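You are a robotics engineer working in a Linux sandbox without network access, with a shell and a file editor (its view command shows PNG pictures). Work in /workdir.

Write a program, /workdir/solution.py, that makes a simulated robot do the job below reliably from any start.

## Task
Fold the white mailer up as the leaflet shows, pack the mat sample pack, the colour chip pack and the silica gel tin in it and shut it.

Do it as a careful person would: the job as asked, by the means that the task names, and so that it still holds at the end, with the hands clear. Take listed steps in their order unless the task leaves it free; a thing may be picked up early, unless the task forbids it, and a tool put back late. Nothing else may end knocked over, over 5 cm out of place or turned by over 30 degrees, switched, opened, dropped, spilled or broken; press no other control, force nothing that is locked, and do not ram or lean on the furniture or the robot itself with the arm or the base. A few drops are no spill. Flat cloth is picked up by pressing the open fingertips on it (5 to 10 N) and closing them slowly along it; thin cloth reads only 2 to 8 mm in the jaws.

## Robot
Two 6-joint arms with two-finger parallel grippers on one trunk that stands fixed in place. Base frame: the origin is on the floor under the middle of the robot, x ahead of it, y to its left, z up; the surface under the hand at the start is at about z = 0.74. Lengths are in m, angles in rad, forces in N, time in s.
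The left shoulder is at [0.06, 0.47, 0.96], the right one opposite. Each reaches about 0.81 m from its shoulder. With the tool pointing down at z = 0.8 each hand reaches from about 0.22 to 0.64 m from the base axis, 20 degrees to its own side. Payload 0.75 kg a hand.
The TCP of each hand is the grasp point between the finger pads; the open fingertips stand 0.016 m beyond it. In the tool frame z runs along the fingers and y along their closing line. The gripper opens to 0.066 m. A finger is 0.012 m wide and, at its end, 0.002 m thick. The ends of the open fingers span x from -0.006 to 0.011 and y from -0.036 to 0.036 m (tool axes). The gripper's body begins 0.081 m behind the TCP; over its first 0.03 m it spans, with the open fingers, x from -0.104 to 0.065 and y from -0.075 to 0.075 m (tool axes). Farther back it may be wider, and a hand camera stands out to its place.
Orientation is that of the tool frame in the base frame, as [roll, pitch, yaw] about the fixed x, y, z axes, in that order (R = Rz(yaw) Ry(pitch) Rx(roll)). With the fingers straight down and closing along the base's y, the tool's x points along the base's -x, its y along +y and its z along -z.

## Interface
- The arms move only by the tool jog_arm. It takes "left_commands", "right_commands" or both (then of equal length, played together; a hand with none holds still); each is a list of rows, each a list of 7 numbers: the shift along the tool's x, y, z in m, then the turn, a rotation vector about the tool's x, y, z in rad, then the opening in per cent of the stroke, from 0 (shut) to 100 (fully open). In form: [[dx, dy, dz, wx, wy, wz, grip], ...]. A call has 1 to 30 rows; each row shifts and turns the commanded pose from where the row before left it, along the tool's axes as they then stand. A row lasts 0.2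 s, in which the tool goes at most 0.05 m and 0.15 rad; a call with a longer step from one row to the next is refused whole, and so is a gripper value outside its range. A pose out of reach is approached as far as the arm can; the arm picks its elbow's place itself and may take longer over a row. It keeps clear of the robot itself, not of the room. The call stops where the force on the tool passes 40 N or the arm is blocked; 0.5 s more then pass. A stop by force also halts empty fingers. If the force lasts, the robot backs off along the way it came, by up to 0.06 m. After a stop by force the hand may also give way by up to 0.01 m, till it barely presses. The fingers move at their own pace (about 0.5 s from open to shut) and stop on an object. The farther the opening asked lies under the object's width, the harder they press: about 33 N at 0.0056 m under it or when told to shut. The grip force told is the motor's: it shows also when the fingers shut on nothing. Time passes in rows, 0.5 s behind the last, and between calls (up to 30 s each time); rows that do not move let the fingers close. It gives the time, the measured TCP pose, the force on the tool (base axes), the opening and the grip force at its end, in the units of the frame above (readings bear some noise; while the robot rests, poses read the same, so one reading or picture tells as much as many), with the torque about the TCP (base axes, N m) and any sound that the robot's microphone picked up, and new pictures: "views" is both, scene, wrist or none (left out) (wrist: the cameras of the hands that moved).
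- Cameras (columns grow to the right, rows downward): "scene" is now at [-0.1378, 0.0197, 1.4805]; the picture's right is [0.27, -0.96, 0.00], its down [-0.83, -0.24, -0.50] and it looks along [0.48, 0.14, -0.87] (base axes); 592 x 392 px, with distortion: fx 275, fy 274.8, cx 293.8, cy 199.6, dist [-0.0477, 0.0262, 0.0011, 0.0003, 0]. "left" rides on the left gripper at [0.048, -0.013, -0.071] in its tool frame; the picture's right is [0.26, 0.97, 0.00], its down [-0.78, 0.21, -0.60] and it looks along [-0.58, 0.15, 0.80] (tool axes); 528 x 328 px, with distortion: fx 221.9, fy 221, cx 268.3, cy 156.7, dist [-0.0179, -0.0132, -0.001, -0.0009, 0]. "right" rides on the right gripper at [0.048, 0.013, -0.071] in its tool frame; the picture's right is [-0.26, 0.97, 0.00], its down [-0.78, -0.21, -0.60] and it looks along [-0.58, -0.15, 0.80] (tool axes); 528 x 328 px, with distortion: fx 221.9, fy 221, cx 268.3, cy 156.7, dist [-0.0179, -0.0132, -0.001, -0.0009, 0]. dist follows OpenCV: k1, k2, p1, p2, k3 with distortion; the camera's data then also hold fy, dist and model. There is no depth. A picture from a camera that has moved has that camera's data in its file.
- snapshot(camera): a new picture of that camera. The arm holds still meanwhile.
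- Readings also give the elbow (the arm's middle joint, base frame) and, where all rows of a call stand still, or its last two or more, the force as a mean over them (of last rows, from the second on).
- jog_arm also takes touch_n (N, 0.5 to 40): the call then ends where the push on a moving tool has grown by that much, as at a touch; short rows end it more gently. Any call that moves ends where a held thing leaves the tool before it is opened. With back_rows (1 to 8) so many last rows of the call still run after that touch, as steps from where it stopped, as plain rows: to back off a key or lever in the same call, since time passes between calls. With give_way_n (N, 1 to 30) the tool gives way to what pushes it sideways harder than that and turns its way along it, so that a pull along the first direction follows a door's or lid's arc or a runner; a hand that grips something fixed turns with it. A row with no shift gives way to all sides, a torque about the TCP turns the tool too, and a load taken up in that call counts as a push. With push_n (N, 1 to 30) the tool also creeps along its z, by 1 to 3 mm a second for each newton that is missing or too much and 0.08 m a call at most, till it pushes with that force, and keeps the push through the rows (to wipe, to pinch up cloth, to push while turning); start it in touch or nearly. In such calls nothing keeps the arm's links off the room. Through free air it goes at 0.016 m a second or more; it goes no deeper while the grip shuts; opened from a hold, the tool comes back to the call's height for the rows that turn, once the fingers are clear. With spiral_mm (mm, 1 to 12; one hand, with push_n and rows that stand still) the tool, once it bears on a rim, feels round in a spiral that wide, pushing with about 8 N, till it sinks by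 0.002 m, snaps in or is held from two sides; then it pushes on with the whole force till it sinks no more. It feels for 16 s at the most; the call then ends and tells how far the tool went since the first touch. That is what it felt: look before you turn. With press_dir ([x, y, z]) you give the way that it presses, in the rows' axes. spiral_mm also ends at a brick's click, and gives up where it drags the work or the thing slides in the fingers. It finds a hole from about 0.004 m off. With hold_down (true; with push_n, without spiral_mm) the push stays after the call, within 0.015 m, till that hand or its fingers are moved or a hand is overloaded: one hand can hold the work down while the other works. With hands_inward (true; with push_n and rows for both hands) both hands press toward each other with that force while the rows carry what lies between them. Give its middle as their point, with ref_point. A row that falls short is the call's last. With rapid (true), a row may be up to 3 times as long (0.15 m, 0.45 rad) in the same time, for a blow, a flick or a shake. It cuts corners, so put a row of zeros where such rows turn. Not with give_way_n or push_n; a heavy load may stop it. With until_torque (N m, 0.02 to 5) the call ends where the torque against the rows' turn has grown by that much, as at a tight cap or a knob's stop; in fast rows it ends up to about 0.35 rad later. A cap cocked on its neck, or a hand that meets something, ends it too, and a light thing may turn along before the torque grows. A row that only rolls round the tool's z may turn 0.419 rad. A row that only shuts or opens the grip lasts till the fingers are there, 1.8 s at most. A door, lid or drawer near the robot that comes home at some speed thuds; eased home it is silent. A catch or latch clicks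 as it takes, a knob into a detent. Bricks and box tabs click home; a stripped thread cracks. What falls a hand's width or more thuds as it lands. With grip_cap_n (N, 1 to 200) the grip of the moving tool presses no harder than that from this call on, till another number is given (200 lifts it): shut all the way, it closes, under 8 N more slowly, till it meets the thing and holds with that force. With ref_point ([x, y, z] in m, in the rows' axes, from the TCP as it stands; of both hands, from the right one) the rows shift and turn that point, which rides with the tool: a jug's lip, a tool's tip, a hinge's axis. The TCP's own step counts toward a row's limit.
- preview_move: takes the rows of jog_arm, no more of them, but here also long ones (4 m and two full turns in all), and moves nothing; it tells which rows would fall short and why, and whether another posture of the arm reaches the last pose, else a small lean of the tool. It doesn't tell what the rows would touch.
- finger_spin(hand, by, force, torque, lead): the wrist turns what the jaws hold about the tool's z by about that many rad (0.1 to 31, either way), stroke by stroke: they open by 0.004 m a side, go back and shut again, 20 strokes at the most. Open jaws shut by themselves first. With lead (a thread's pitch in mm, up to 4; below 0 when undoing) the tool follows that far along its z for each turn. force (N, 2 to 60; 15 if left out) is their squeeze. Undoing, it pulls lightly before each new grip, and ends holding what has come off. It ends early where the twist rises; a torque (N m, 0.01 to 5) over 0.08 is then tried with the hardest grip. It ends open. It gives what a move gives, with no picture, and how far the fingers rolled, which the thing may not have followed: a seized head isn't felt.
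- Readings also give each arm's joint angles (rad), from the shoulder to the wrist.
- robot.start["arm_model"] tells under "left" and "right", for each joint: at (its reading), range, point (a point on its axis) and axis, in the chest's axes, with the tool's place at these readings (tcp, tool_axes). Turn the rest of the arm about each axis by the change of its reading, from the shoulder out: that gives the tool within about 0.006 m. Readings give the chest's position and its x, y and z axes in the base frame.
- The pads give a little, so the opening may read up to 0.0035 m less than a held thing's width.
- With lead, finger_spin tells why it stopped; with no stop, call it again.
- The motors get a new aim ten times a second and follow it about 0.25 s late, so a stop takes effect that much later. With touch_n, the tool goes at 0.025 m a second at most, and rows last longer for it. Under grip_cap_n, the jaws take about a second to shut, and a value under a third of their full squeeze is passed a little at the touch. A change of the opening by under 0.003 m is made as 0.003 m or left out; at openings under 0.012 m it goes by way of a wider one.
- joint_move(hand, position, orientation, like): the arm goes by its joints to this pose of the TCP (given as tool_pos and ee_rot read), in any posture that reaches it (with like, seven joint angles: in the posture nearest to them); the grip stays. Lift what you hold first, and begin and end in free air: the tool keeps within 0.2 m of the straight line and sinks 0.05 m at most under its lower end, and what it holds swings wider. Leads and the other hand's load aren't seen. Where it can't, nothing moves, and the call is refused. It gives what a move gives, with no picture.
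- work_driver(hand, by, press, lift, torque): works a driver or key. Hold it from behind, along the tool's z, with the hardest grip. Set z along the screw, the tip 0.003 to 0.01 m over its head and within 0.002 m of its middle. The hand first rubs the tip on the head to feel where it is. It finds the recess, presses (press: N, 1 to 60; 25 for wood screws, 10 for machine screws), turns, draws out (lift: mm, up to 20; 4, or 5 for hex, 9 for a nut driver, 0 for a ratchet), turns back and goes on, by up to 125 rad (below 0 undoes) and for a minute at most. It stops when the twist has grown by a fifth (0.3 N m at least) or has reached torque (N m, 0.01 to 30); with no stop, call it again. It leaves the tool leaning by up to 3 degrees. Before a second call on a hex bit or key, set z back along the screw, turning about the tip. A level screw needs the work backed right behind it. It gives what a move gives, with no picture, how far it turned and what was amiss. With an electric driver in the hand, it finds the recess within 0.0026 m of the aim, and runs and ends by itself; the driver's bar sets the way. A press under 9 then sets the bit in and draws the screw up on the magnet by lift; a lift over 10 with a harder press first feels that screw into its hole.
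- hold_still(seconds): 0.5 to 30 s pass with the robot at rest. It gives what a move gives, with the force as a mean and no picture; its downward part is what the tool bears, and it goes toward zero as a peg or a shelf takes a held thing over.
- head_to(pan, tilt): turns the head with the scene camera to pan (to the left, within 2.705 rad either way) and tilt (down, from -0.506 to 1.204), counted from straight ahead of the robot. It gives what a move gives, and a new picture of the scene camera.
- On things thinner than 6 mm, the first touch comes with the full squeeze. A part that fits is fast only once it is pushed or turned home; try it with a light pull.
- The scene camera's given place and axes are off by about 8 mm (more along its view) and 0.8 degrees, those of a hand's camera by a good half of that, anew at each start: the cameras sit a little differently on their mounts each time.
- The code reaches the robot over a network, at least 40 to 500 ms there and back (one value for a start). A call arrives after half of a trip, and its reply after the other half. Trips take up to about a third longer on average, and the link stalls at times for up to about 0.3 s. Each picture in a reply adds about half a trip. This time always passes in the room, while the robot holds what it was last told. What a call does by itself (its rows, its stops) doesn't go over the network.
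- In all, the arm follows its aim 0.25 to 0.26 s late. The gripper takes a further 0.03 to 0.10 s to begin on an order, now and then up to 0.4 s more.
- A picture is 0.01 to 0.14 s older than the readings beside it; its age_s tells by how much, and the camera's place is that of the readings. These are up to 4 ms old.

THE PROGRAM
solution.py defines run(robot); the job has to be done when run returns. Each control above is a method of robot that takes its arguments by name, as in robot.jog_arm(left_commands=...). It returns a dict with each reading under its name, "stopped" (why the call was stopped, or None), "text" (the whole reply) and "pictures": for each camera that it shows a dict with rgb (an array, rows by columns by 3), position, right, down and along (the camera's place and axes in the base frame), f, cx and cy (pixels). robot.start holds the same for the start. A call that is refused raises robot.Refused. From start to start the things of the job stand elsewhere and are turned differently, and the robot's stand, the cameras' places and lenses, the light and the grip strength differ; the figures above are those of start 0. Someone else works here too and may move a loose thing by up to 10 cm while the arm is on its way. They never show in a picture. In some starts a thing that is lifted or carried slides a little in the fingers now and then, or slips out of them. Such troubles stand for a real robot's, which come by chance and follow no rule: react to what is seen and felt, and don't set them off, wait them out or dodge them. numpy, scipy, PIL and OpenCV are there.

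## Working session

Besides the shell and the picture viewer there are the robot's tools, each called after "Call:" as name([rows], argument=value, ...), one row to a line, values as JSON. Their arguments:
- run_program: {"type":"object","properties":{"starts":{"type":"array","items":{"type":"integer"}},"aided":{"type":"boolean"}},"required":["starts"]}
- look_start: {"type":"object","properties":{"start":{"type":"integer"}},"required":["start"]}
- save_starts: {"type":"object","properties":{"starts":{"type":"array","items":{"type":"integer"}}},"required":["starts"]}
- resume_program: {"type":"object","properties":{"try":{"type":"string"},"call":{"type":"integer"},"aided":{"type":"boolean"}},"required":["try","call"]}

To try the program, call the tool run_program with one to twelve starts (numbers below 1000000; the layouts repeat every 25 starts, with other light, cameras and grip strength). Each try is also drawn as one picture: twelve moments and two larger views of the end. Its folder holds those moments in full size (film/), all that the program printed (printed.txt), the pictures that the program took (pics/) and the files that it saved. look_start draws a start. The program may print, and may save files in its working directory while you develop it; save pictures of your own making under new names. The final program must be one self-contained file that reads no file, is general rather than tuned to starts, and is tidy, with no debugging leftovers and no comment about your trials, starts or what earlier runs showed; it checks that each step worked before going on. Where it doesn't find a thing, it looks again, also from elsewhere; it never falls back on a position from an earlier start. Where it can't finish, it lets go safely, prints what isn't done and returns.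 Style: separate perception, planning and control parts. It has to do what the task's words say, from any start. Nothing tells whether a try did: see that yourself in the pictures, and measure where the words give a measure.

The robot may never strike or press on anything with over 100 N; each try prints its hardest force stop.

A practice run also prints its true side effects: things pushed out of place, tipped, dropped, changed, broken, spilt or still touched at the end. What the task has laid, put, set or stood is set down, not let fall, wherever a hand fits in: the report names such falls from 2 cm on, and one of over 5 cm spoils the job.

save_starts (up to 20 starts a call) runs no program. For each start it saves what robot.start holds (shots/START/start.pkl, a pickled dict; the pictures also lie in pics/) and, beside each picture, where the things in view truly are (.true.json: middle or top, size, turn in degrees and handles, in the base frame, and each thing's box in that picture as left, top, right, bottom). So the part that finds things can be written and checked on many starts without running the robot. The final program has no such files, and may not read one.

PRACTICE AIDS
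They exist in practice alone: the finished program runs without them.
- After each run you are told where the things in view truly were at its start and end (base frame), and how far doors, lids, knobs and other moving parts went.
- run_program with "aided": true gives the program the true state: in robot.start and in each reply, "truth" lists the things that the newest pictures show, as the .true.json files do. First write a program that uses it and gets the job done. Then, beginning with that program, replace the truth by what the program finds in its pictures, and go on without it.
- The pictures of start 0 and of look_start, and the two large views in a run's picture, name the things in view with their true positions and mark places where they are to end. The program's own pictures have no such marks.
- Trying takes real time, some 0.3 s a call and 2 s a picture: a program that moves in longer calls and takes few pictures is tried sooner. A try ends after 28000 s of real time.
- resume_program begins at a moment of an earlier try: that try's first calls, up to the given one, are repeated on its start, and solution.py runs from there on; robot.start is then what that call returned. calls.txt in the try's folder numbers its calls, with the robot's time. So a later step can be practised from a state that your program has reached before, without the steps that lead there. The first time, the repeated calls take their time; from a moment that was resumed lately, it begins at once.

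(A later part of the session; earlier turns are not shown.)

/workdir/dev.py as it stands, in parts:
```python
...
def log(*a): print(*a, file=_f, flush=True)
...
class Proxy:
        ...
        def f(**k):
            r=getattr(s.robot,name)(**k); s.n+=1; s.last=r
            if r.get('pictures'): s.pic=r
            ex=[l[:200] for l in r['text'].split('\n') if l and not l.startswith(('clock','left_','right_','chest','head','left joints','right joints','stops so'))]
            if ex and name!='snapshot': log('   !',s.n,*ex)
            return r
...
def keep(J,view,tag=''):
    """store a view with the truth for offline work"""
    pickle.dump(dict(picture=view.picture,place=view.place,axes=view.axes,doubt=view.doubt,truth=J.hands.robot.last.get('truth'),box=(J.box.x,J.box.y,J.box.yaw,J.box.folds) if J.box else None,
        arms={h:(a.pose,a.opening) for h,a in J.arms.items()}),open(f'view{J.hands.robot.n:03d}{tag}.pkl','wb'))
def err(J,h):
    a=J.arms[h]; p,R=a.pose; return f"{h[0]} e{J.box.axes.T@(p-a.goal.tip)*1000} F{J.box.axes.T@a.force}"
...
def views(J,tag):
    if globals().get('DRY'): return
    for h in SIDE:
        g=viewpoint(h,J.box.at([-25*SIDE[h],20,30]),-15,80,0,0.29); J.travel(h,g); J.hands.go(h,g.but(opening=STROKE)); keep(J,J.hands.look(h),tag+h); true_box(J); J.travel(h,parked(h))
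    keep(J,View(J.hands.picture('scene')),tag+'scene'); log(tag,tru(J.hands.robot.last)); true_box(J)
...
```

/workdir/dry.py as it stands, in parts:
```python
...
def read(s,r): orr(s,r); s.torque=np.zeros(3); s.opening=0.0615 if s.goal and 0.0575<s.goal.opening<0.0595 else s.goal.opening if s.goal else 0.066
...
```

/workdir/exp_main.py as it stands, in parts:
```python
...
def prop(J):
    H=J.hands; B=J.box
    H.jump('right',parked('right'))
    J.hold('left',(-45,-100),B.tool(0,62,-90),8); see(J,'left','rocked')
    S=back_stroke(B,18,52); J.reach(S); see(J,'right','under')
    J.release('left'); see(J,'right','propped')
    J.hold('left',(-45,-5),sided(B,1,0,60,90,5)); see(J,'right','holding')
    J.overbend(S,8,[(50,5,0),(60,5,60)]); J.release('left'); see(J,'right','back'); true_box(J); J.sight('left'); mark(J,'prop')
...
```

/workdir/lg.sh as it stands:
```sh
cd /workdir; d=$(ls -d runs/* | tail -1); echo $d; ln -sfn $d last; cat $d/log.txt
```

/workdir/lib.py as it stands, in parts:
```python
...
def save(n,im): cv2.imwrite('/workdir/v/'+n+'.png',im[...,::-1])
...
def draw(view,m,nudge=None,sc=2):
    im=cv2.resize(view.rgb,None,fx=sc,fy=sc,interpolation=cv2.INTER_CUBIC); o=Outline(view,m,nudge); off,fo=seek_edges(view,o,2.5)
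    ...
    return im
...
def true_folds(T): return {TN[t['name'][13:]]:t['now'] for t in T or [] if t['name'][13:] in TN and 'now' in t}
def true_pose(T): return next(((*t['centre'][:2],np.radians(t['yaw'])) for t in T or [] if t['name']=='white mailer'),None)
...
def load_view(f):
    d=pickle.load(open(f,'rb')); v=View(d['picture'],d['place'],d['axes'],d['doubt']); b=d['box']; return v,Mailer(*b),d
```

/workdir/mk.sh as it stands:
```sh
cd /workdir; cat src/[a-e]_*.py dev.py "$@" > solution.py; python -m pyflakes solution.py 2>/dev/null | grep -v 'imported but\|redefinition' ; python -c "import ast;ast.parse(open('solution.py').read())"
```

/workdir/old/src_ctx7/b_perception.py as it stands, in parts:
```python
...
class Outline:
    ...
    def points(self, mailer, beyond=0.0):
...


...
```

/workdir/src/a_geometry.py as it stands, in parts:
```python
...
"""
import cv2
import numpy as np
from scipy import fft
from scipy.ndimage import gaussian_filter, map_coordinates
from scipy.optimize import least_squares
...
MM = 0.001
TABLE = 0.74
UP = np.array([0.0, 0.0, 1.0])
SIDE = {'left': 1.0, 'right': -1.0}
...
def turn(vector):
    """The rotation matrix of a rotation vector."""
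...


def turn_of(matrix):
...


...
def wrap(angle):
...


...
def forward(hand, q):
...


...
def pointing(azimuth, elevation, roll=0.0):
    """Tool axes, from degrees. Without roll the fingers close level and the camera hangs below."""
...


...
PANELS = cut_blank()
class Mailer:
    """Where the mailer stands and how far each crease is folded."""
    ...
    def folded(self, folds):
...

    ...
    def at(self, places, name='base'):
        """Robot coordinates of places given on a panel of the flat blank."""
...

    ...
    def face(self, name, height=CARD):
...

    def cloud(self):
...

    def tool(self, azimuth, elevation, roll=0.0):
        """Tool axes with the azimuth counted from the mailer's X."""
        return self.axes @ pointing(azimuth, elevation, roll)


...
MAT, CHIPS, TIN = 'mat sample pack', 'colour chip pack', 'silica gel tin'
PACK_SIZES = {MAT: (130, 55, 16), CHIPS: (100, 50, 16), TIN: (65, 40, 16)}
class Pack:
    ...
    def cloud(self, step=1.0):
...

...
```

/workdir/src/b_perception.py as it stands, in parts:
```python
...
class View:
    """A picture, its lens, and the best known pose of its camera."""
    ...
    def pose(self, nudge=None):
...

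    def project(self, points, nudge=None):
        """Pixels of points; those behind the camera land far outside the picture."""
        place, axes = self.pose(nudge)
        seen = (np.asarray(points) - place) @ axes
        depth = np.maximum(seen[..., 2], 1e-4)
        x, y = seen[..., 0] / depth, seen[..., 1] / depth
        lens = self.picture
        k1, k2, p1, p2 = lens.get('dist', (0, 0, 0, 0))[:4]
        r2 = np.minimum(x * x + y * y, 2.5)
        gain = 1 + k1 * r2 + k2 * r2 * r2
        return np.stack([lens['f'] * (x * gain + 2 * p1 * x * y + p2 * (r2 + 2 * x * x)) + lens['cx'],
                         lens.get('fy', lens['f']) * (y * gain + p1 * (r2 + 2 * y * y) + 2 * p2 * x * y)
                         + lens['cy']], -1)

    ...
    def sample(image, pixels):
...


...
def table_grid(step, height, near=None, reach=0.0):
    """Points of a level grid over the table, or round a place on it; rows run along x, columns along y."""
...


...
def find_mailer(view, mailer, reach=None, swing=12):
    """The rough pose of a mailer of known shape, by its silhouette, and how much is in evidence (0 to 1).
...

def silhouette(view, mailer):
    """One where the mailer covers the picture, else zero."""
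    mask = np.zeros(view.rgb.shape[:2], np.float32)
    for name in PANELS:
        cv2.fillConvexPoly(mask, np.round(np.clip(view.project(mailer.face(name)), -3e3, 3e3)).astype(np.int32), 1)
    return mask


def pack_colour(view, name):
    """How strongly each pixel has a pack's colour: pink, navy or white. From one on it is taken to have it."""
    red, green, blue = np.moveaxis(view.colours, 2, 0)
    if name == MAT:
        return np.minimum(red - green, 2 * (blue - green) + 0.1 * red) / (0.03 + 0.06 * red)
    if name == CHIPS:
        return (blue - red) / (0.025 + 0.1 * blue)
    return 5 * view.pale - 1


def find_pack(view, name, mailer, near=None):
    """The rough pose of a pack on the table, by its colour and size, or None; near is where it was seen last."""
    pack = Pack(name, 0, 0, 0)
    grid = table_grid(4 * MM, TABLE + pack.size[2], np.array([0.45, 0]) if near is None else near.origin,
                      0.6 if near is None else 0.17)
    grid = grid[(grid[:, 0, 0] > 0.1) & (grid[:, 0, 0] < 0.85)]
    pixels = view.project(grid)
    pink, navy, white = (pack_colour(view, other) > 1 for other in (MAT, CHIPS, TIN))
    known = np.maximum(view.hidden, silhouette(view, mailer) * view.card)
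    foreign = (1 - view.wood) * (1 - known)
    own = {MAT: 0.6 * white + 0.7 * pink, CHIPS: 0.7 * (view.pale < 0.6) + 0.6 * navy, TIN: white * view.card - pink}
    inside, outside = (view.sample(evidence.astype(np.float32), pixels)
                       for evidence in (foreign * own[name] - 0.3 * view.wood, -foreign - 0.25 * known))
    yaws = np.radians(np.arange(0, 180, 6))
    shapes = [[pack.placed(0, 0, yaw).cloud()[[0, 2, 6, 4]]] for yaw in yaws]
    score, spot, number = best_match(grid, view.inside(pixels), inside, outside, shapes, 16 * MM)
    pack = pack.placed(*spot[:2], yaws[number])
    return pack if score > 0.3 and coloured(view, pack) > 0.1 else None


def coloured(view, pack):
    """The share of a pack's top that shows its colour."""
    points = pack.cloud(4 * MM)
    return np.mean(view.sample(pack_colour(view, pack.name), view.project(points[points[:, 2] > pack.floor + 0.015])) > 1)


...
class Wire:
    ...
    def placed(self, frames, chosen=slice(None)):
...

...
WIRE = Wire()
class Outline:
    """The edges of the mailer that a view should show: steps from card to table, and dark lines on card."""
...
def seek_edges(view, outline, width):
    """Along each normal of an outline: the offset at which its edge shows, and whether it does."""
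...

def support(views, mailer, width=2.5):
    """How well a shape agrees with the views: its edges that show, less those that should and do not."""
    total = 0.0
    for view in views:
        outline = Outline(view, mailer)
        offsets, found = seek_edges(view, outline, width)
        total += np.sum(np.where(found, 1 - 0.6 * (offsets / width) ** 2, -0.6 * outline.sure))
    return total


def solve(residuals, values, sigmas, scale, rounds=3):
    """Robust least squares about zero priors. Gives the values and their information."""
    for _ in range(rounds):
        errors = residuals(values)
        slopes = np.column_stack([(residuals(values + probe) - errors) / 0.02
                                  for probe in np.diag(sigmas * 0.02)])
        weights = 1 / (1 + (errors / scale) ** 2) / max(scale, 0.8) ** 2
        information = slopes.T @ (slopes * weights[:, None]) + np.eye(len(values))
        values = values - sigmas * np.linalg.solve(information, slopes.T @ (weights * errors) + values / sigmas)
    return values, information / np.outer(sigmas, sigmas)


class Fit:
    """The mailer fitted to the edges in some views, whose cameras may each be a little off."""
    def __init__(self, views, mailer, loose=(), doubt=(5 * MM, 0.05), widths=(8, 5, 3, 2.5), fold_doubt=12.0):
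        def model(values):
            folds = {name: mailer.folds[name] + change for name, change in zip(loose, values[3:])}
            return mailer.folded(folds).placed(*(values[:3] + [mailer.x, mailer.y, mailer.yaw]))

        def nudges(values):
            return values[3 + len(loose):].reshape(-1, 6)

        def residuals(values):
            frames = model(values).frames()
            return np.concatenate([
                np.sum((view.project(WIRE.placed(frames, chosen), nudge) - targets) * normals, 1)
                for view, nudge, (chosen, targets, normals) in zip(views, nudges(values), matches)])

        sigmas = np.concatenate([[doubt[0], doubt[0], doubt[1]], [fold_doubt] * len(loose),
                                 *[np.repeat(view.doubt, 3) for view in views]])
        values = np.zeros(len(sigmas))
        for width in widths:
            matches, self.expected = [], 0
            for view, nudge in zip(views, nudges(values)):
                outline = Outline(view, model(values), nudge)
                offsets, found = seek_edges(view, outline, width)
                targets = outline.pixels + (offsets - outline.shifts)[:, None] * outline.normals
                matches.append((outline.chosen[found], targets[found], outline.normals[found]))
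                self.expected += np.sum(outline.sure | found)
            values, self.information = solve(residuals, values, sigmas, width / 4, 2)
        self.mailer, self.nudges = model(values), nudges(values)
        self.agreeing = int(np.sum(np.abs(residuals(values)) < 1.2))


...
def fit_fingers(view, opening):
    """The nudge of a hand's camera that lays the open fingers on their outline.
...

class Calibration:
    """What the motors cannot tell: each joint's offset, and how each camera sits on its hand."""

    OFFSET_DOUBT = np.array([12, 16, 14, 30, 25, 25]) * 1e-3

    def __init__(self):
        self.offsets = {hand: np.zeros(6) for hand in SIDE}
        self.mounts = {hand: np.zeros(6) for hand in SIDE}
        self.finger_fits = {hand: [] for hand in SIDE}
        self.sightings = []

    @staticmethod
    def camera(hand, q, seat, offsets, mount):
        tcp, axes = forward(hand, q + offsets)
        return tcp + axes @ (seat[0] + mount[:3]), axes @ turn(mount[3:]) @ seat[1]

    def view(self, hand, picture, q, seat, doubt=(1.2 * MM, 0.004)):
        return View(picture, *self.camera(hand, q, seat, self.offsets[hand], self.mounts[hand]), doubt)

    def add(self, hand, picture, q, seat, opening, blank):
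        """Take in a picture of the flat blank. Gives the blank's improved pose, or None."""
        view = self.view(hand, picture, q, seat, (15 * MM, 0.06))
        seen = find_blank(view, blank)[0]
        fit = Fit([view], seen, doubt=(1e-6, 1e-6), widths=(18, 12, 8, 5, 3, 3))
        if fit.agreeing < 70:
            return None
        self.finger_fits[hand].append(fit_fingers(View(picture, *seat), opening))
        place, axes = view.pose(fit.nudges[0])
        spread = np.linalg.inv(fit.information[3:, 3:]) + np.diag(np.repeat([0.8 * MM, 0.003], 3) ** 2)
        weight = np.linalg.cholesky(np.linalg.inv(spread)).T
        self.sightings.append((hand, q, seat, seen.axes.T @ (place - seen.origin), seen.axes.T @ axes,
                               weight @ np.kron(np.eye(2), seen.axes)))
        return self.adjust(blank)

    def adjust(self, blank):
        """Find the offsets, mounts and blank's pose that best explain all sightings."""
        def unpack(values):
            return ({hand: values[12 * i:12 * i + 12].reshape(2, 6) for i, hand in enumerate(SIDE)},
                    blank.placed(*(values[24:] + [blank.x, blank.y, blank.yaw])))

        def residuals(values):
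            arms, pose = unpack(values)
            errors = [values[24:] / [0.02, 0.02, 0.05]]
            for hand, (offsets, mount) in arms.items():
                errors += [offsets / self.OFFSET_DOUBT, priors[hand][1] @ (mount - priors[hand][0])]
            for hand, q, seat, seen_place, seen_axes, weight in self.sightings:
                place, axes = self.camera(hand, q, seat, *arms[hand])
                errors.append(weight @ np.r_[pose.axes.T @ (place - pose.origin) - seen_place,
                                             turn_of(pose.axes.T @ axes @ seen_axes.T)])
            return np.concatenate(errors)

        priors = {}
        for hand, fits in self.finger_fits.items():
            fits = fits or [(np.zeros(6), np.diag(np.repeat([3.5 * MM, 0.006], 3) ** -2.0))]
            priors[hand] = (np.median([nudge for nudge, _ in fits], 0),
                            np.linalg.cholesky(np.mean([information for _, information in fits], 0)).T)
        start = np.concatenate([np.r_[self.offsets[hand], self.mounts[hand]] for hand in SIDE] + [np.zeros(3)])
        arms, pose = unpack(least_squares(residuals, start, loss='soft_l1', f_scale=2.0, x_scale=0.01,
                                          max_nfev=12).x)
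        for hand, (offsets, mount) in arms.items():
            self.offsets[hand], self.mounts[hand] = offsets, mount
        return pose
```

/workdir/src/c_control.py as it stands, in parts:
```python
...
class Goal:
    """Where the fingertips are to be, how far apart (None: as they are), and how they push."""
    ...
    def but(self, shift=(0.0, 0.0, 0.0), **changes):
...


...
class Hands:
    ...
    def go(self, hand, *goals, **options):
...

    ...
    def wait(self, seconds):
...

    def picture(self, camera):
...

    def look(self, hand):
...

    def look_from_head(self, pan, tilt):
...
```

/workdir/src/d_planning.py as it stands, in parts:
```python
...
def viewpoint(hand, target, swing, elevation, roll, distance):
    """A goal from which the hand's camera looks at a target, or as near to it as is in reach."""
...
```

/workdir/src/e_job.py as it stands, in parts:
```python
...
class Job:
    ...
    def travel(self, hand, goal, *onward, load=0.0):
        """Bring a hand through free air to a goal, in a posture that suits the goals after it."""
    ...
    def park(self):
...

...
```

View /workdir/v/a.png

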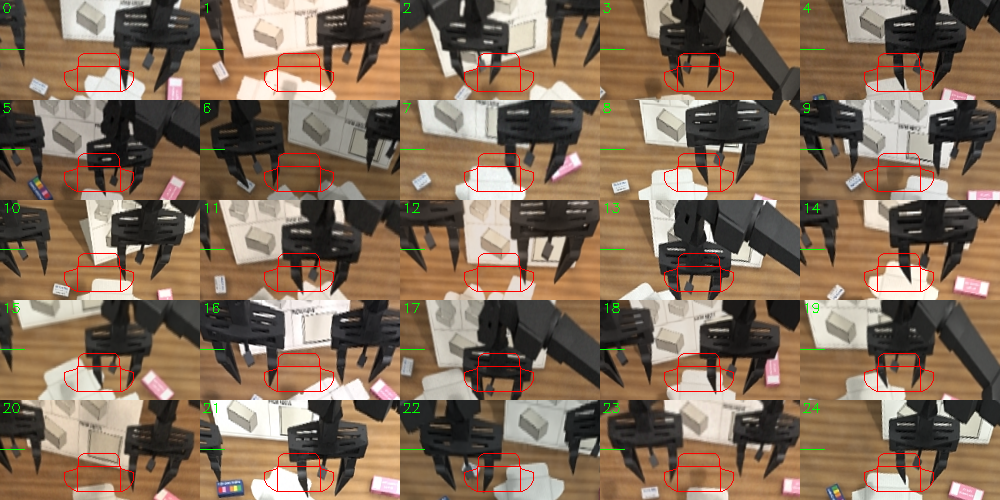

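```bash
cd /workdir; cp exp.py old/exp_close.py; cat > exp.py <<'E'
def exp(J):
    H=J.hands; J.park(); v=H.look_from_head(0.0,0.98); J.box,_=find_mailer(v,Mailer(.4,0,0)); keep(J,v,'scene')
    h='left'
    g=viewpoint(h,np.array([0.68,0.15,0.8]),30,50,0,0.3); J.travel(h,g); keep(J,H.look(h),'side')
    R=pointing(-15,30); g=Goal([0.59,0.12,0.80],R,0.0); J.travel(h,g); H.go(h,g,g,g); H.wait(0.5)
    log('truth without picture',len(H.robot.last.get('truth') or []))
    try:
        for x in np.arange(0.60,0.74,0.01):
            H.go(h,g.but(tip=[x,0.12,0.80]),pace=0.005); log(round(x,2),err(J,h))
            if np.linalg.norm(J.arms[h].pose[0]-J.arms[h].goal.tip)>0.014: break
    except Trouble as e: log(e)
    keep(J,H.look(h),'touch'); H.picture('scene'); H.go(h,g); J.park()
E
sh mk.sh exp.py
```

```text
(no output)
```

Call:
run_program(starts=[2], aided=true)

```text
start 2: the program ran to its end; ended at 36 s after 27 calls; force stops 0; side effects: none; picture: runs/071_start2/film.png
truly, at the start (base frame, m): white mailer middle [0.324, -0.12, 0.741], turned -132.0 degrees; mat sample pack middle [0.402, -0.416, 0.748], turned 45.0 degrees; white mailer inside top [0.327, -0.123, 0.743], turned -132.0 degrees; colour chip pack middle [0.425, 0.288, 0.748], turned -54.0 degrees; silica gel tin middle [0.511, 0.147, 0.748], turned -39.0 degrees; white mailer left front ear middle [0.341, 0.022, 0.741], turned to -0.0 degrees (shut 90.0, open 0.0); white mailer left wall top middle [0.432, 0.002, 0.741], turned to 0.0 degrees (shut 90.0, open 0.0); white mailer left outer wall middle [0.41, -0.023, 0.741], turned to -0.0 degrees (shut 90.0, open 0.0); white mailer left inner wall middle [0.454, 0.027, 0.741], turned to 0.0 degrees (shut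 90.0, open 0.0); white mailer front wall middle [0.262, -0.065, 0.741], turned to 0.0 degrees (shut 90.0, open 0.0); white mailer left back ear middle [0.463, -0.086, 0.741], turned to 0.0 degrees (shut 90.0, open 0.0); white mailer back wall middle [0.386, -0.175, 0.741], turned to -0.0 degrees (shut 90.0, open 0.0); white mailer right outer wall middle [0.238, -0.216, 0.741], turned to -0.0 degrees (shut 90.0, open 0.0); white mailer right back ear middle [0.307, -0.262, 0.741], turned to 0.0 degrees (shut 90.0, open 0.0); white mailer right wall top middle [0.216, -0.242, 0.741], turned to 0.0 degrees (shut 90.0, open 0.0); white mailer right front ear middle [0.185, -0.154, 0.741], turned to -0.0 degrees (shut 90.0, open 0.0)
truly, at the end (base frame, m): white mailer middle [0.324, -0.12, 0.741], turned -132.0 degrees; mat sample pack middle [0.402, -0.416, 0.748], turned 45.0 degrees; white mailer inside top [0.327, -0.123, 0.743], turned -132.0 degrees; colour chip pack middle [0.425, 0.288, 0.748], turned -54.0 degrees; silica gel tin middle [0.511, 0.147, 0.748], turned -39.0 degrees; white mailer right lid wing middle [0.375, -0.311, 0.741], turned to 0.0 degrees (shut 90.0, open 0.0); white mailer right back ear middle [0.307, -0.262, 0.741], turned to 0.0 degrees (shut 90.0, open 0.0); white mailer right inner wall middle [0.194, -0.267, 0.741], turned to 0.0 degrees (shut 90.0, open 0.0); white mailer right wall top middle [0.216, -0.242, 0.741], turned to 0.0 degrees (shut 90.0, open 0.0); white mailer right outer wall middle [0.238, -0.216, 0.741], turned to -0.0 degrees (shut 90.0, open 0.0); white mailer lid middle [0.447, -0.229, 0.741], turned to -0.0 degrees (shut 90.0, open 0.0); white mailer back wall middle [0.386, -0.175, 0.741], turned to -0.0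 degrees (shut 90.0, open 0.0); white mailer tuck flap middle [0.505, -0.281, 0.741], turned to -0.0 degrees (shut 90.0, open 0.0); white mailer right front ear middle [0.185, -0.154, 0.741], turned to -0.0 degrees (shut 90.0, open 0.0); white mailer front wall middle [0.262, -0.065, 0.741], turned to 0.0 degrees (shut 90.0, open 0.0); white mailer left lid wing middle [0.52, -0.147, 0.741], turned to 0.0 degrees (shut 90.0, open 0.0)
truly, parts that move: white mailer left front ear turns from 90 (shut) to 0 (open) degrees: -0 at the start, -0 to -0 on the way, -0 at the end; white mailer left wall top turns from 90 (shut) to 0 (open) degrees: 0 at the start, 0 to 0 on the way, 0 at the end; white mailer left outer wall turns from 90 (shut) to 0 (open) degrees: -0 at the start, -0 to -0 on the way, -0 at the end; white mailer left inner wall turns from 90 (shut) to 0 (open) degrees: 0 at the start, 0 to 0 on the way, 0 at the end; white mailer front wall turns from 90 (shut) to 0 (open) degrees: 0 at the start, 0 to 0 on the way, 0 at the end; white mailer left back ear turns from 90 (shut) to 0 (open) degrees: 0 at the start, 0 to 0 on the way, 0 at the end; white mailer back wall turns from 90 (shut) to 0 (open) degrees: -0 at the start, -0 to -0 on the way, -0 at the end; white mailer right outer wall turns from 90 (shut) to 0 (open) degrees: -0 at the start, -0 to -0 on the way, -0 at the end
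```

```bash
cd /workdir; sh lg.sh; python - <<'E'
from lib import *
I=[load_view(f)[0].rgb[:328,:528] for f in sorted(glob.glob('last/view*.pkl'))]; I.append(cv2.imread(sorted(glob.glob('last/pics/*scene.png'))[-1])[:328,:528,::-1])
save('a',np.vstack([np.hstack(I[:2]),np.hstack(I[2:4])]))
E
```

```text
runs/071_start2
truth without picture 16
0.6 l e[-0.5 -0.5  1.2] F[ 0.3 -4.2  1.7]
0.61 l e[-0.3  0.   1.1] F[ 1.1 -3.9  1.3]
0.62 l e[0.9 0.2 0.7] F[ 0.8 -3.2  1.9]
0.63 l e[0.7 0.6 1.2] F[ 0.2 -3.6  2.2]
0.64 l e[0.6 0.8 2.6] F[ 1.  -5.   1.3]
0.65 l e[0.4 0.4 1.2] F[-0.1 -3.6  2.6]
0.66 l e[-1.   2.3  1.5] F[ 1.3 -5.6  3.6]
0.67 l e[3.5 2.9 3.6] F[ 1.  -5.9  4.2]
0.68 l e[4.3 3.9 5. ] F[ 1.8 -5.9  4.4]
0.69 l e[5.2 3.6 5.2] F[ 2.4 -6.1  4.7]
0.7 l e[4.5 3.3 4.6] F[ 2.8 -4.7  5.2]
0.71 l e[3.5 3.7 5.4] F[ 2.4 -6.6  6.2]
0.72 l e[4.8 4.3 5.7] F[ 1.3 -6.1  4.9]
0.73 l e[5.9 3.8 5.4] F[ 1.5 -5.6  3.6]
the left hand does not reach [0.7 0.1 0.8]
calls 27 time 18
```

View /workdir/v/a.png

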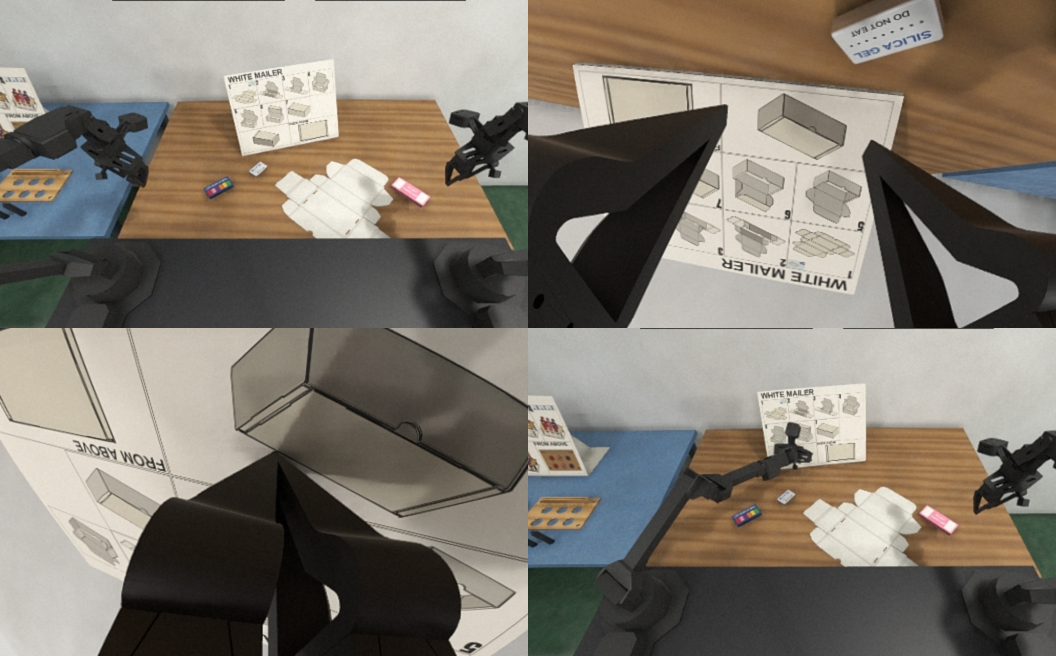

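```bash
cd /workdir
ls runs/065_start7 | head -30 | tr '\n' ' '; for r in 047 049 052 053 065 067; do echo "== $r"; f=$(ls runs/${r}_start7/*.py 2>/dev/null| head -1); [ -n "$f" ] && sed -n '/^def exp/,$p' $f | cut -c1-420; done; for r in 047 052 053 065; do echo "== $r"; cut -c1-210 runs/${r}_start7/log.txt | grep -v '^   !' | tail -14; done
```

```text
calls.txt film film.png log.txt mark_ear.pkl mark_rolled-.pkl mark_side-.pkl pics printed.txt solution.py view471side-left.pkl view475side-right.pkl view477side-scene.pkl == 047
def exp(J):
    pinches(J); prop(J); walls(J); ears(J,-1); ears(J,1)
    if globals().get('DRY'): J.hold('left',(-50,-5),J.box.tool(15,68,90)); roll(J,1)
== 049
def exp(J):
    clear(J); front(J); back(J); ears(J,-1); ears(J,1)
== 052
def exp(J):
    prop(J); front(J); back(J); assert J.box.folds['back']>75; ears(J,-1); ears(J,1)
== 053
def exp(J):
    back(J); assert J.box.folds['back']>75; ears(J,-1); ears(J,1)
== 065
def exp(J):
    H=J.hands; H.clicks=0; J.box=J.box.folded(dict.fromkeys(side_names(1),90.)|{'front ear-':0}); J.release('left'); H.go('left',J.arms['left'].goal.but(UP*0.04)); J.travel('left',parked('left')); B=look_true(J)
    J.hold('right',(94,3),sided(B,1,180,92,-90,13),22,STROKE)
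    S=ear_stroke(J.box,'front',-1); J.reach(S); seew(J,'left','at ear'); J.overbend(S,15,[(-50,0,30),(-60,0,80)]); seew(J,'left','ear'); true_box(J); mark(J,'ear')
    side(J,-1)
== 067
def exp(J):
    H=J.hands; B=J.box=J.box.folded({'lid':8,'tuck':0})
    set_lid(J,-66,-38,20); J.park(); views(J,'lidback'); mark(J,'lidback')
    put(J,'mat sample pack','right',0); put(J,'colour chip pack','left',1); put(J,'silica gel tin','left',2); true_box(J); views(J,'packed'); mark(J,'packed')
    set_lid(J,14,0,10); J.park(); views(J,'upright'); mark(J,'upright')
== 047
    try: exp(J)
         ~~~^^^
  File "solution.py", line 1257, in exp
    pinches(J); prop(J); walls(J); ears(J,-1); ears(J,1)
                         ~~~~~^^^
  File "solution.py", line 1243, in walls
    S=front_stroke(J.box); J.reach(S); J.overbend(S,20,[(0,-5,60)]); see(J,'right','front'); J.release('left'); true_box(J); chk(J); J.sight('right'); B=true_box(J); mark(J,'front')
                                                                                                                             ~~~^^^
  File "solution.py", line 1224, in chk
    t=[t for t in J.hands.robot.last['truth'] if t['name']=='white mailer'][0]; assert np.hypot(t['centre'][0]-J.box.x,t['centre'][1]-J.box.y)<0.02,'moved'
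                                                                                       ^^^^^^^^^^^^^^^^^^^^^^^^^^^^^^^^^^^^^^^^^^^^^^^^^^^^^^^^^^^^
AssertionError: moved

calls 200 time 140
== 052
    try: exp(J)
         ~~~^^^
  File "solution.py", line 1336, in exp
    prop(J); front(J); back(J); assert J.box.folds['back']>75; ears(J,-1); ears(J,1)
                                                               ~~~~^^^^^^
  File "solution.py", line 1329, in ears
    S=ear_stroke(J.box,wall,s); J.reach(S); J.overbend(S,15,[(50*s,0,30),(60*s,0,80)]); see(J,h,wall+' ear'); chk(J); true_box(J)
                                                                                                              ~~~^^^
  File "solution.py", line 1302, in chk
    t=[t for t in J.hands.robot.last['truth'] if t['name']=='white mailer'][0]; assert np.hypot(t['centre'][0]-J.box.x,t['centre'][1]-J.box.y)<0.02,'moved'
                                                                                       ^^^^^^^^^^^^^^^^^^^^^^^^^^^^^^^^^^^^^^^^^^^^^^^^^^^^^^^^^^^^
AssertionError: moved

calls 248 time 114
== 053
== mark back 245
held front ear- l e[ 1.6  0.4 -0.7] F[-0.8  0.2  2.2] box [416.   3. 741.] -90 t0 back=83 backE+=-1 backE-=-1 front=76 frontE-=143 lid=9 top-=1
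front ear l e[ 0.9 -1.5 -0.6] F[ 0.9  2.  -2.7] box [416.   3. 741.] -90 t0 back=83 backE+=-1 front=75 frontE-=86 inner-=17 lid=9 wing+=5
held back ear- l e[-0.5  3.8  0.4] F[-0.8 -1.5  1.6] box [416.   3. 741.] -90 t0 back=73 backE+=-1 backE-=136 front=75 frontE-=86 inner-=17 top-=1
back ear l e[-1.3  1.3 -0.2] F[ 1.2  4.3 -2.9] box [416.   3. 741.] -90 t0 back=73 backE+=-1 backE-=81 front=75 inner-=17 lid=9 top-=1
ears- box [416.   3. 741.] -90 t0 backE+=-1 frontE-=86 inner+=16 inner-=17 top-=1 wing+=5
== mark ears- 282
held front ear+ r e[-0.9  0.9  0. ] F[ 2.1 -0.3  1.8] box [416.   3. 741.] -90 t0 back=73 backE+=-1 backE-=81 front=75 frontE+=146 frontE-=86 inner+=16 top-=1
front ear r e[ 2.   2.6 -0.3] F[-0.7  1.1 -1.8] box [416.   3. 741.] -90 t0 back=73 backE-=81 front=75 frontE+=88 frontE-=86 inner+=16 lid=9 top-=1 wing+=5
held back ear+ r e[-0.2  0.9  0.3] F[ 1.2 -1.5  0.9] box [416.   4. 741.] -90 t0 back=73 backE+=143 backE-=81 front=75 frontE+=88 frontE-=85 lid=9 wing+=5
back ear r e[-1.5  1.  -0.6] F[-2.5  3.1 -2.2] box [416.   4. 741.] -90 t0 back=73 backE+=85 backE-=81 front=75 frontE-=85 inner+=16 top-=1 wing+=5
ears+ box [416.   4. 741.] -90 t0 backE-=81 frontE+=88 frontE-=85 inner+=16 inner-=17 top-=1 wing+=5
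== mark ears+ 319
calls 319 time 143
== 065
ear l e[-0.8  1.3 -2.3] F[ 1.4  2.8 -2.5] box [419.   6. 741.] -89 t0 back=88 front=89 frontE-=84 inner+=93 inner-=17 outer+=90 top+=86 wing+=5
== mark ear 432
held outer- l e[1.3 1.2 0.9] F[-2.3 -2.3  1.1] box [419.   6. 741.] -89 t0 front=89 frontE-=90 inner+=93 inner-=28 lid=8 outer+=90 outer-=90 top+=86 top-=8
raised l e[-0.4 -1.  -2.8] F[ 1.   0.8 -2.5] box [419.   6. 741.] -89 t0 back=88 backE+=89 front=89 inner-=19 outer-=50
rolled l e[-1.4  3.1  1.9] F[-1.4 -2.6  3.1] box [419.   6. 741.] -89 t0 back=88 backE-=89 front=89 inner-=62 outer-=89 top-=98
== mark rolled- 447
flat 8.5 l e[-0.3  1.8  3.3] F[ 1.9  2.3 -0.3] box [420.   6. 741.] -89 t0 back=87 backE-=90 front=89 inner+=93 inner-=109 outer+=90 outer-=90 top+=86 top-=71 wing+=6
f26 8.8 l e[-0.1 -0.1 -0.8] F[ 1.8  0.7 18.8] box [420.   6. 741.] -89 t0 back=89 backE-=90 front=89 inner+=93 inner-=100 outer+=90 outer-=90 top+=86 top-=80 wing+=6
clicks 2
locked l e[-0.1 -0.7 -1.3] F[ 0.8  0.5 -2.3] box [420.   6. 741.] -89 t0 backE+=89 backE-=90 front=89 inner-=99 outer-=90 top-=80
pressed l e[ 1.4  1.  -1.4] F[ 1.   1.3 -3.1] box [420.   6. 741.] -89 t0 back=89 backE+=89 front=89 inner-=93 outer-=90 top-=87
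side- box [421.   6. 741.] -89 t0 inner+=93 inner-=93 outer+=90 outer-=90 top+=86 top-=86 wing+=6
== mark side- 477
calls 477 time 85
```

```bash
cd /workdir; python - <<'E'
p='src/b_perception.py'; s=open(p).read()
def rep(a,b,n=1):
    global s
    assert s.count(a)>=1,a
    s=s.replace(a,b)
rep('''    def project(self, points, nudge=None):''','''    def nudged(self, nudge):
        view = copy.copy(self)
        view.place, view.axes = self.pose(nudge)
        return view

    def project(self, points, nudge=None):''')
a=s.index("def silhouette"); b=s.index("def pack_colour")
s=s[:a]+'''def silhouette(view, mailer, packs=(), margin=0):
    """One where the mailer or the packs cover the picture, else zero."""
    mask = np.zeros(view.rgb.shape[:2], np.float32)
    for corners in [mailer.face(name) for name in PANELS] + [pack.cloud() for pack in packs]:
        cv2.fillConvexPoly(mask, cv2.convexHull(np.clip(view.project(corners), -3e3, 3e3).round().astype(np.int32)), 1)
    return cv2.dilate(mask, np.ones((2 * margin + 1,) * 2))


def far_bounds(view, mailer, packs):
    """The line, as rows of x and y, beyond which the table is not free: the leaflet stands there."""
    grid = table_grid(4 * MM, TABLE, np.array([0.97, 0.0]), 0.42)[:130, ::3]
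    pale = (1 - view.wood) * (view.pale > 0.3) * (1 - silhouette(view, mailer, packs, 3))
    taken = view.sample(pale, view.project(grid)) > 0.5
    sums = np.cumsum(taken, 0)
    begins = taken[:-40] & (sums[4:-36] - sums[:-40] > 2) & (sums[40:] - sums[:-40] > 24)
    begins[-1] = True
    return np.c_[median_filter(grid[begins.argmax(0), 0, 0], 5), grid[0, :, 1]]


def bare(view, points):
    """Whether nothing but the table shows at these points, as far as the arms do not hide them."""
    pixels = view.project(points * [1, 1, 0] + TABLE * UP)
    return np.mean(np.maximum(view.sample(view.wood, pixels), view.sample(view.hidden, pixels))) > 0.9


'''+s[b:]
rep('''    own = {MAT: 0.6 * white + 0.7 * pink, CHIPS: 0.7 * (view.pale < 0.6) + 0.6 * navy, TIN: white * view.card - pink}
''','''    own = {MAT: np.maximum(0.7 * white, pink), CHIPS: np.maximum(0.8 * (view.pale < 0.6), navy),
           TIN: white * view.card - pink}
''')
rep("-foreign - 0.25 * known))","-1.5 * foreign - 0.25 * known))")
rep("    return pack if score > 0.3 and coloured(view, pack) > 0.1 else None","    return pack if score > (0.6 if name == TIN else 0.3) and coloured(view, pack) > 0.2 else None")
rep('''    points = pack.cloud(4 * MM)
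    return np.mean(view.sample(pack_colour(view, pack.name), view.project(points[points[:, 2] > pack.floor + 0.015])) > 1)
''','''    top = pack.cloud(4 * MM) * [1, 1, 0] + UP * (pack.floor + pack.size[2])
    return np.mean(view.sample(pack_colour(view, pack.name), view.project(top)) > 1)
''')
a=s.index("def support("); b=s.index("def solve(")
s=s[:a]+'''def tally(views, mailer, width=2.5):
    """For each panel, how many of its edge points show, and how many should and do not."""
    shown, missing = np.zeros((2, len(PANELS)))
    for view in views:
        outline = Outline(view, mailer)
        offsets, found = seek_edges(view, outline, width)
        np.add.at(shown, WIRE.panel[outline.chosen], found * (1 - 0.6 * (offsets / width) ** 2))
        np.add.at(missing, WIRE.panel[outline.chosen], ~found & outline.sure)
    return shown, missing


def support(views, mailer, width=2.5):
    """How well a shape agrees with the views."""
    shown, missing = tally(views, mailer, width)
    return shown.sum() - 0.6 * missing.sum()


'''+s[b:]
rep('''        self.agreeing = int(np.sum(np.abs(residuals(values)) < 1.2))
''','''        self.views = [view.nudged(nudge) for view, nudge in zip(views, self.nudges)]
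        self.agreeing = int(np.sum(np.abs(residuals(values)) < 1.2))
        self.share = self.agreeing / max(self.expected, 100)


FOLD_RANGES = {'lid': (-70, 92), 'front': (0, 100), 'back': (0, 100), 'outer': (0, 95)}


def scanned(views, mailer, name):
    """The mailer with one crease at the fold that agrees best with the views."""
    low, high = FOLD_RANGES.get(name.rstrip('+-'), (0, 115))
    expected, step = mailer.folds[name], 3.0 if name in ('back', 'lid') else 5.0
    folds = np.r_[np.arange(expected, low - step, -step), np.arange(expected + step, high + step, step)]
    merits = [support(views, mailer.folded({name: fold}), 3.5) - 5 * min(abs(fold - expected) / 15, 1) for fold in folds]
    return mailer.folded({name: folds[np.argmax(merits)]})


def track(views, shapes, fixed):
    """The fit of the mailer that is known to be near one of these shapes. The fixed creases are not doubted."""
    worked = [name for name in shapes[0].folds if np.ptp([shape.folds[name] for shape in shapes]) > 6]
    fit = max((Fit(views, shape, doubt=(12 * MM, 0.08), widths=(18, 10, 6, 4)) for shape in shapes),
              key=lambda option: support(option.views, option.mailer, 3.5))
    for _ in range(2):
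        mailer, (shown, missing) = fit.mailer, tally(fit.views, fit.mailer)
        doubted = [name for name, good, bad in zip(PANELS, shown, missing) if name not in ('base', *fixed)
                   and (name in worked or bad > 5 + good)]
        for name in doubted:
            mailer = scanned(fit.views, mailer, name)
        loose = [name for name, fold in mailer.folds.items() if name not in fixed and (abs(fold) > 3 or name in worked)]
        unchanged = all(abs(mailer.folds[name] - fit.mailer.folds[name]) < 8 for name in doubted)
        fit, worked = Fit(views, mailer, loose, widths=(6, 4, 3, 2.5), fold_doubt=5.0), []
        if unchanged:
            break
    return fit
''')
a=s.index("class Calibration:")
s=s[:a]+'''class Calibration:
    """What the motors cannot tell: each joint's offset, and how each camera sits on its hand.

    It is learnt from series of pictures, during each of which the flat blank lies still.
    """

    OFFSET_DOUBT = np.array([12, 16, 14, 30, 25, 25]) * 1e-3

    def __init__(self):
        self.offsets = {hand: np.zeros(6) for hand in SIDE}
        self.mounts = {hand: np.zeros(6) for hand in SIDE}
        self.finger_fits = {hand: [] for hand in SIDE}
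        self.blanks, self.series = [], []

    @staticmethod
    def camera(hand, q, seat, offsets, mount):
        tcp, axes = forward(hand, q + offsets)
        return tcp + axes @ (seat[0] + mount[:3]), axes @ turn(mount[3:]) @ seat[1]

    def view(self, hand, picture, q, seat, doubt=(1.2 * MM, 0.007)):
        return View(picture, *self.camera(hand, q, seat, self.offsets[hand], self.mounts[hand]), doubt)

    def begin_series(self, blank):
        self.blanks.append(blank)
        self.series.append([])

    def drop_series(self):
        del self.blanks[-1], self.series[-1]
        self.adjust()

    def add(self, hand, picture, q, seat, opening):
        """Take in a picture of the flat blank. Tells whether it was of use."""
        view = self.view(hand, picture, q, seat, (15 * MM, 0.06))
        seen = find_mailer(view, self.blanks[-1], 0.13)[0]
        fit = Fit([view], seen, doubt=(1e-6, 1e-6), widths=(18, 12, 8, 5, 3, 3))
        if fit.agreeing < 70 or fit.share < 0.5:
            return False
        self.finger_fits[hand].append(fit_fingers(View(picture, *seat), opening))
        place, axes = view.pose(fit.nudges[0])
        spread = np.linalg.inv(fit.information[3:, 3:]) + np.diag(np.repeat([0.8 * MM, 0.003], 3) ** 2)
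        weight = np.linalg.cholesky(np.linalg.inv(spread)).T
        self.series[-1].append((hand, q, seat, seen.axes.T @ (place - seen.origin), seen.axes.T @ axes,
                                weight @ np.kron(np.eye(2), seen.axes)))
        self.adjust()
        return True

    def adjust(self):
        """Find the offsets, mounts and poses of the blank that best explain all pictures."""
        def unpack(values):
            return (dict(zip(SIDE, values[:24].reshape(2, 2, 6))),
                    [blank.placed(*(change + [blank.x, blank.y, blank.yaw]))
                     for blank, change in zip(self.blanks, values[24:].reshape(-1, 3))])

        def residuals(values):
            arms, blanks = unpack(values)
            errors = [values[24:] / 0.04]
            for hand, (offsets, mount) in arms.items():
                errors += [offsets / self.OFFSET_DOUBT, priors[hand][1] @ (mount - priors[hand][0])]
            for blank, sightings in zip(blanks, self.series):
                for hand, q, seat, seen_place, seen_axes, weight in sightings:
                    place, axes = self.camera(hand, q, seat, *arms[hand])
                    errors.append(weight @ np.r_[blank.axes.T @ (place - blank.origin) - seen_place,
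                                                 turn_of(blank.axes.T @ axes @ seen_axes.T)])
            return np.concatenate(errors)

        priors = {}
        for hand, fits in self.finger_fits.items():
            fits = fits or [(np.zeros(6), np.diag(np.repeat([3.5 * MM, 0.006], 3) ** -2.0))]
            priors[hand] = (np.median([nudge for nudge, _ in fits], 0),
                            np.linalg.cholesky(np.mean([information for _, information in fits], 0)).T)
        start = np.concatenate([np.r_[self.offsets[hand], self.mounts[hand]] for hand in SIDE]
                               + [np.zeros(3 * len(self.blanks))])
        arms, self.blanks = unpack(least_squares(residuals, start, loss='soft_l1', f_scale=2.0, x_scale=0.01,
                                                 max_nfev=8).x)
        for hand, (offsets, mount) in arms.items():
            self.offsets[hand], self.mounts[hand] = offsets, mount
'''
open(p,'w').write(s)
p='src/a_geometry.py'; s=open(p).read()
rep("import cv2\n","import copy\nfrom collections import Counter\nfrom functools import partial\n\nimport cv2\n")
rep("gaussian_filter, map_coordinates","gaussian_filter, map_coordinates, median_filter")
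rep('''    def tool(self, azimuth''','''    def away_from(self, other):
        """How far it stands from another's place, and by how many degrees it is turned against it."""
        return np.linalg.norm(self.origin - other.origin), abs(np.degrees(wrap(self.yaw - other.yaw)))

    def tool(self, azimuth''')
open(p,'w').write(s)
E
cat > t.py <<'E'
from lib import *
prev=None
for run,tag in (('053','back'),('053','ears-'),('053','ears+'),('065','side-'),('067','lidback'),('067','packed'),('067','upright'),('068','wings'),('069','wings'),('069','shut')):
    L=[load_view(glob.glob(f'runs/{run}_start7/view*{tag}{c}.pkl')[0]) for c in ('left','right','scene')]
    F={}
    for v,m,d in L: F|=true_folds(d['truth'])
    T=L[2][1].folded(F).placed(*true_pose(L[2][2]['truth'])); V=[L[0][0],L[1][0]]; fixed=[]
    for v in V: v.doubt=(1.2*MM,.007)
    if tag in('side-','lidback','packed','upright','wings','shut'): T=T.folded({k:90 for k in PANELS if 'ear' in k}|{'front':89.5,'back':89.5}); fixed=[k for k in PANELS if k[:3] in('out','top','inn') or 'ear' in k]+['front']
    if prev is None: prev=T.folded({'back':38,'lid':0})
    if tag=='side-': prev=T.folded({'lid':20})
    old=prev.placed(T.x+.012,T.y-.01,T.yaw+.06); exp=old.folded({k:v+(7 if k!='lid' else -7) for k,v in T.folds.items() if abs(v-old.folds[k])>12})
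    t0=time.time(); f=track(V,[exp,old],fixed); b=f.mailer; t1=time.time()
    print(tag,f'{t1-t0:.1f}s {f.agreeing}/{f.expected} d({(b.x-T.x)*1000:.1f},{(b.y-T.y)*1000:.1f},{np.degrees(b.yaw-T.yaw):.1f})',*[f'{k}:{b.folds[k]:.0f}/{v:.0f}' for k,v in T.folds.items() if abs(b.folds[k]-v)>2]); prev=T
v=load_view(glob.glob('runs/071*/view*scene.pkl')[0]); print(far_bounds(v[0],v[1],[find_pack(v[0],n,v[1]) for n in PACK_SIZES])[::3].T*100)
E
python t.py
```

```text
back 5.4s 321/583 d(0.9,-0.3,-0.6) front:73/78 back:89/83 lid:0/9 wing+:2/5 inner+:13/17
ears- 5.2s 384/525 d(0.7,-2.3,-0.8)
ears+ 3.1s 413/569 d(-0.2,-2.9,-0.7) front ear+:-1/88
side- 5.6s 327/556 d(-0.8,-1.4,-0.1)
lidback 8.4s 401/612 d(-1.5,-1.7,-0.2)
packed 2.5s 394/595 d(-1.3,-1.8,-0.1) lid:-40/-37
upright 3.8s 354/558 d(0.2,-1.6,0.0) back:92/90 lid:-6/-4
wings 7.8s 297/524 d(-0.4,-1.6,-0.2) back:99/90 lid:-3/24 wing+:3/82 wing-:-1/82
wings 7.1s 359/565 d(-0.1,-2.4,-0.1) back:93/90 lid:31/34
shut 5.7s 436/572 d(-0.2,-1.9,0.0) back:92/90 tuck:104/96 wing+:87/89
[[ 90.6  90.6  90.6  90.6  90.6  90.6  78.6  69.   68.2  67.   65.8  65.4  64.2  63.   61.8  61.   60.2  59.4  63.8  75.   87.4  90.6  90.6  90.6]
 [-42.  -38.4 -34.8 -31.2 -27.6 -24.  -20.4 -16.8 -13.2  -9.6  -6.   -2.4   1.2   4.8   8.4  12.   15.6  19.2  22.8  26.4  30.   33.6  37.2  40.8]]
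```

```bash
cd /workdir; cat > t1.py <<'E'
from lib import *
ims=[]
for run,tag in (('053','ears+'),('068','wings')):
    L=[load_view(glob.glob(f'runs/{run}_start7/view*{tag}{c}.pkl')[0]) for c in ('left','right','scene')]
    F={}
    for v,m,d in L: F|=true_folds(d['truth'])
    T=L[2][1].folded(F).placed(*true_pose(L[2][2]['truth'])); V=[L[0][0],L[1][0]]
    if tag=='wings': T=T.folded({k:90 for k in PANELS if 'ear' in k}|{'front':89.5,'back':89.5})
    f=Fit(V,T,[],doubt=(8*MM,.05)); ims.append(np.hstack([draw(v,f.mailer,None,2)[:620,170:870] for v in f.views]))
    n='front ear+' if tag!='wings' else 'lid'; print([(a,int(support(f.views,f.mailer.folded({n:a}),3.5))) for a in (range(-2,110,10) if tag!='wings' else range(-6,40,5))])
save('a',np.vstack(ims))
E
python t1.py
```

```text
[(-2, 374), (8, 362), (18, 360), (28, 358), (38, 359), (48, 360), (58, 367), (68, 366), (78, 367), (88, 377), (98, 360), (108, 360)]
[(-6, 162), (-1, 168), (4, 175), (9, 176), (14, 185), (19, 200), (24, 232), (29, 269), (34, 223), (39, 184)]
```

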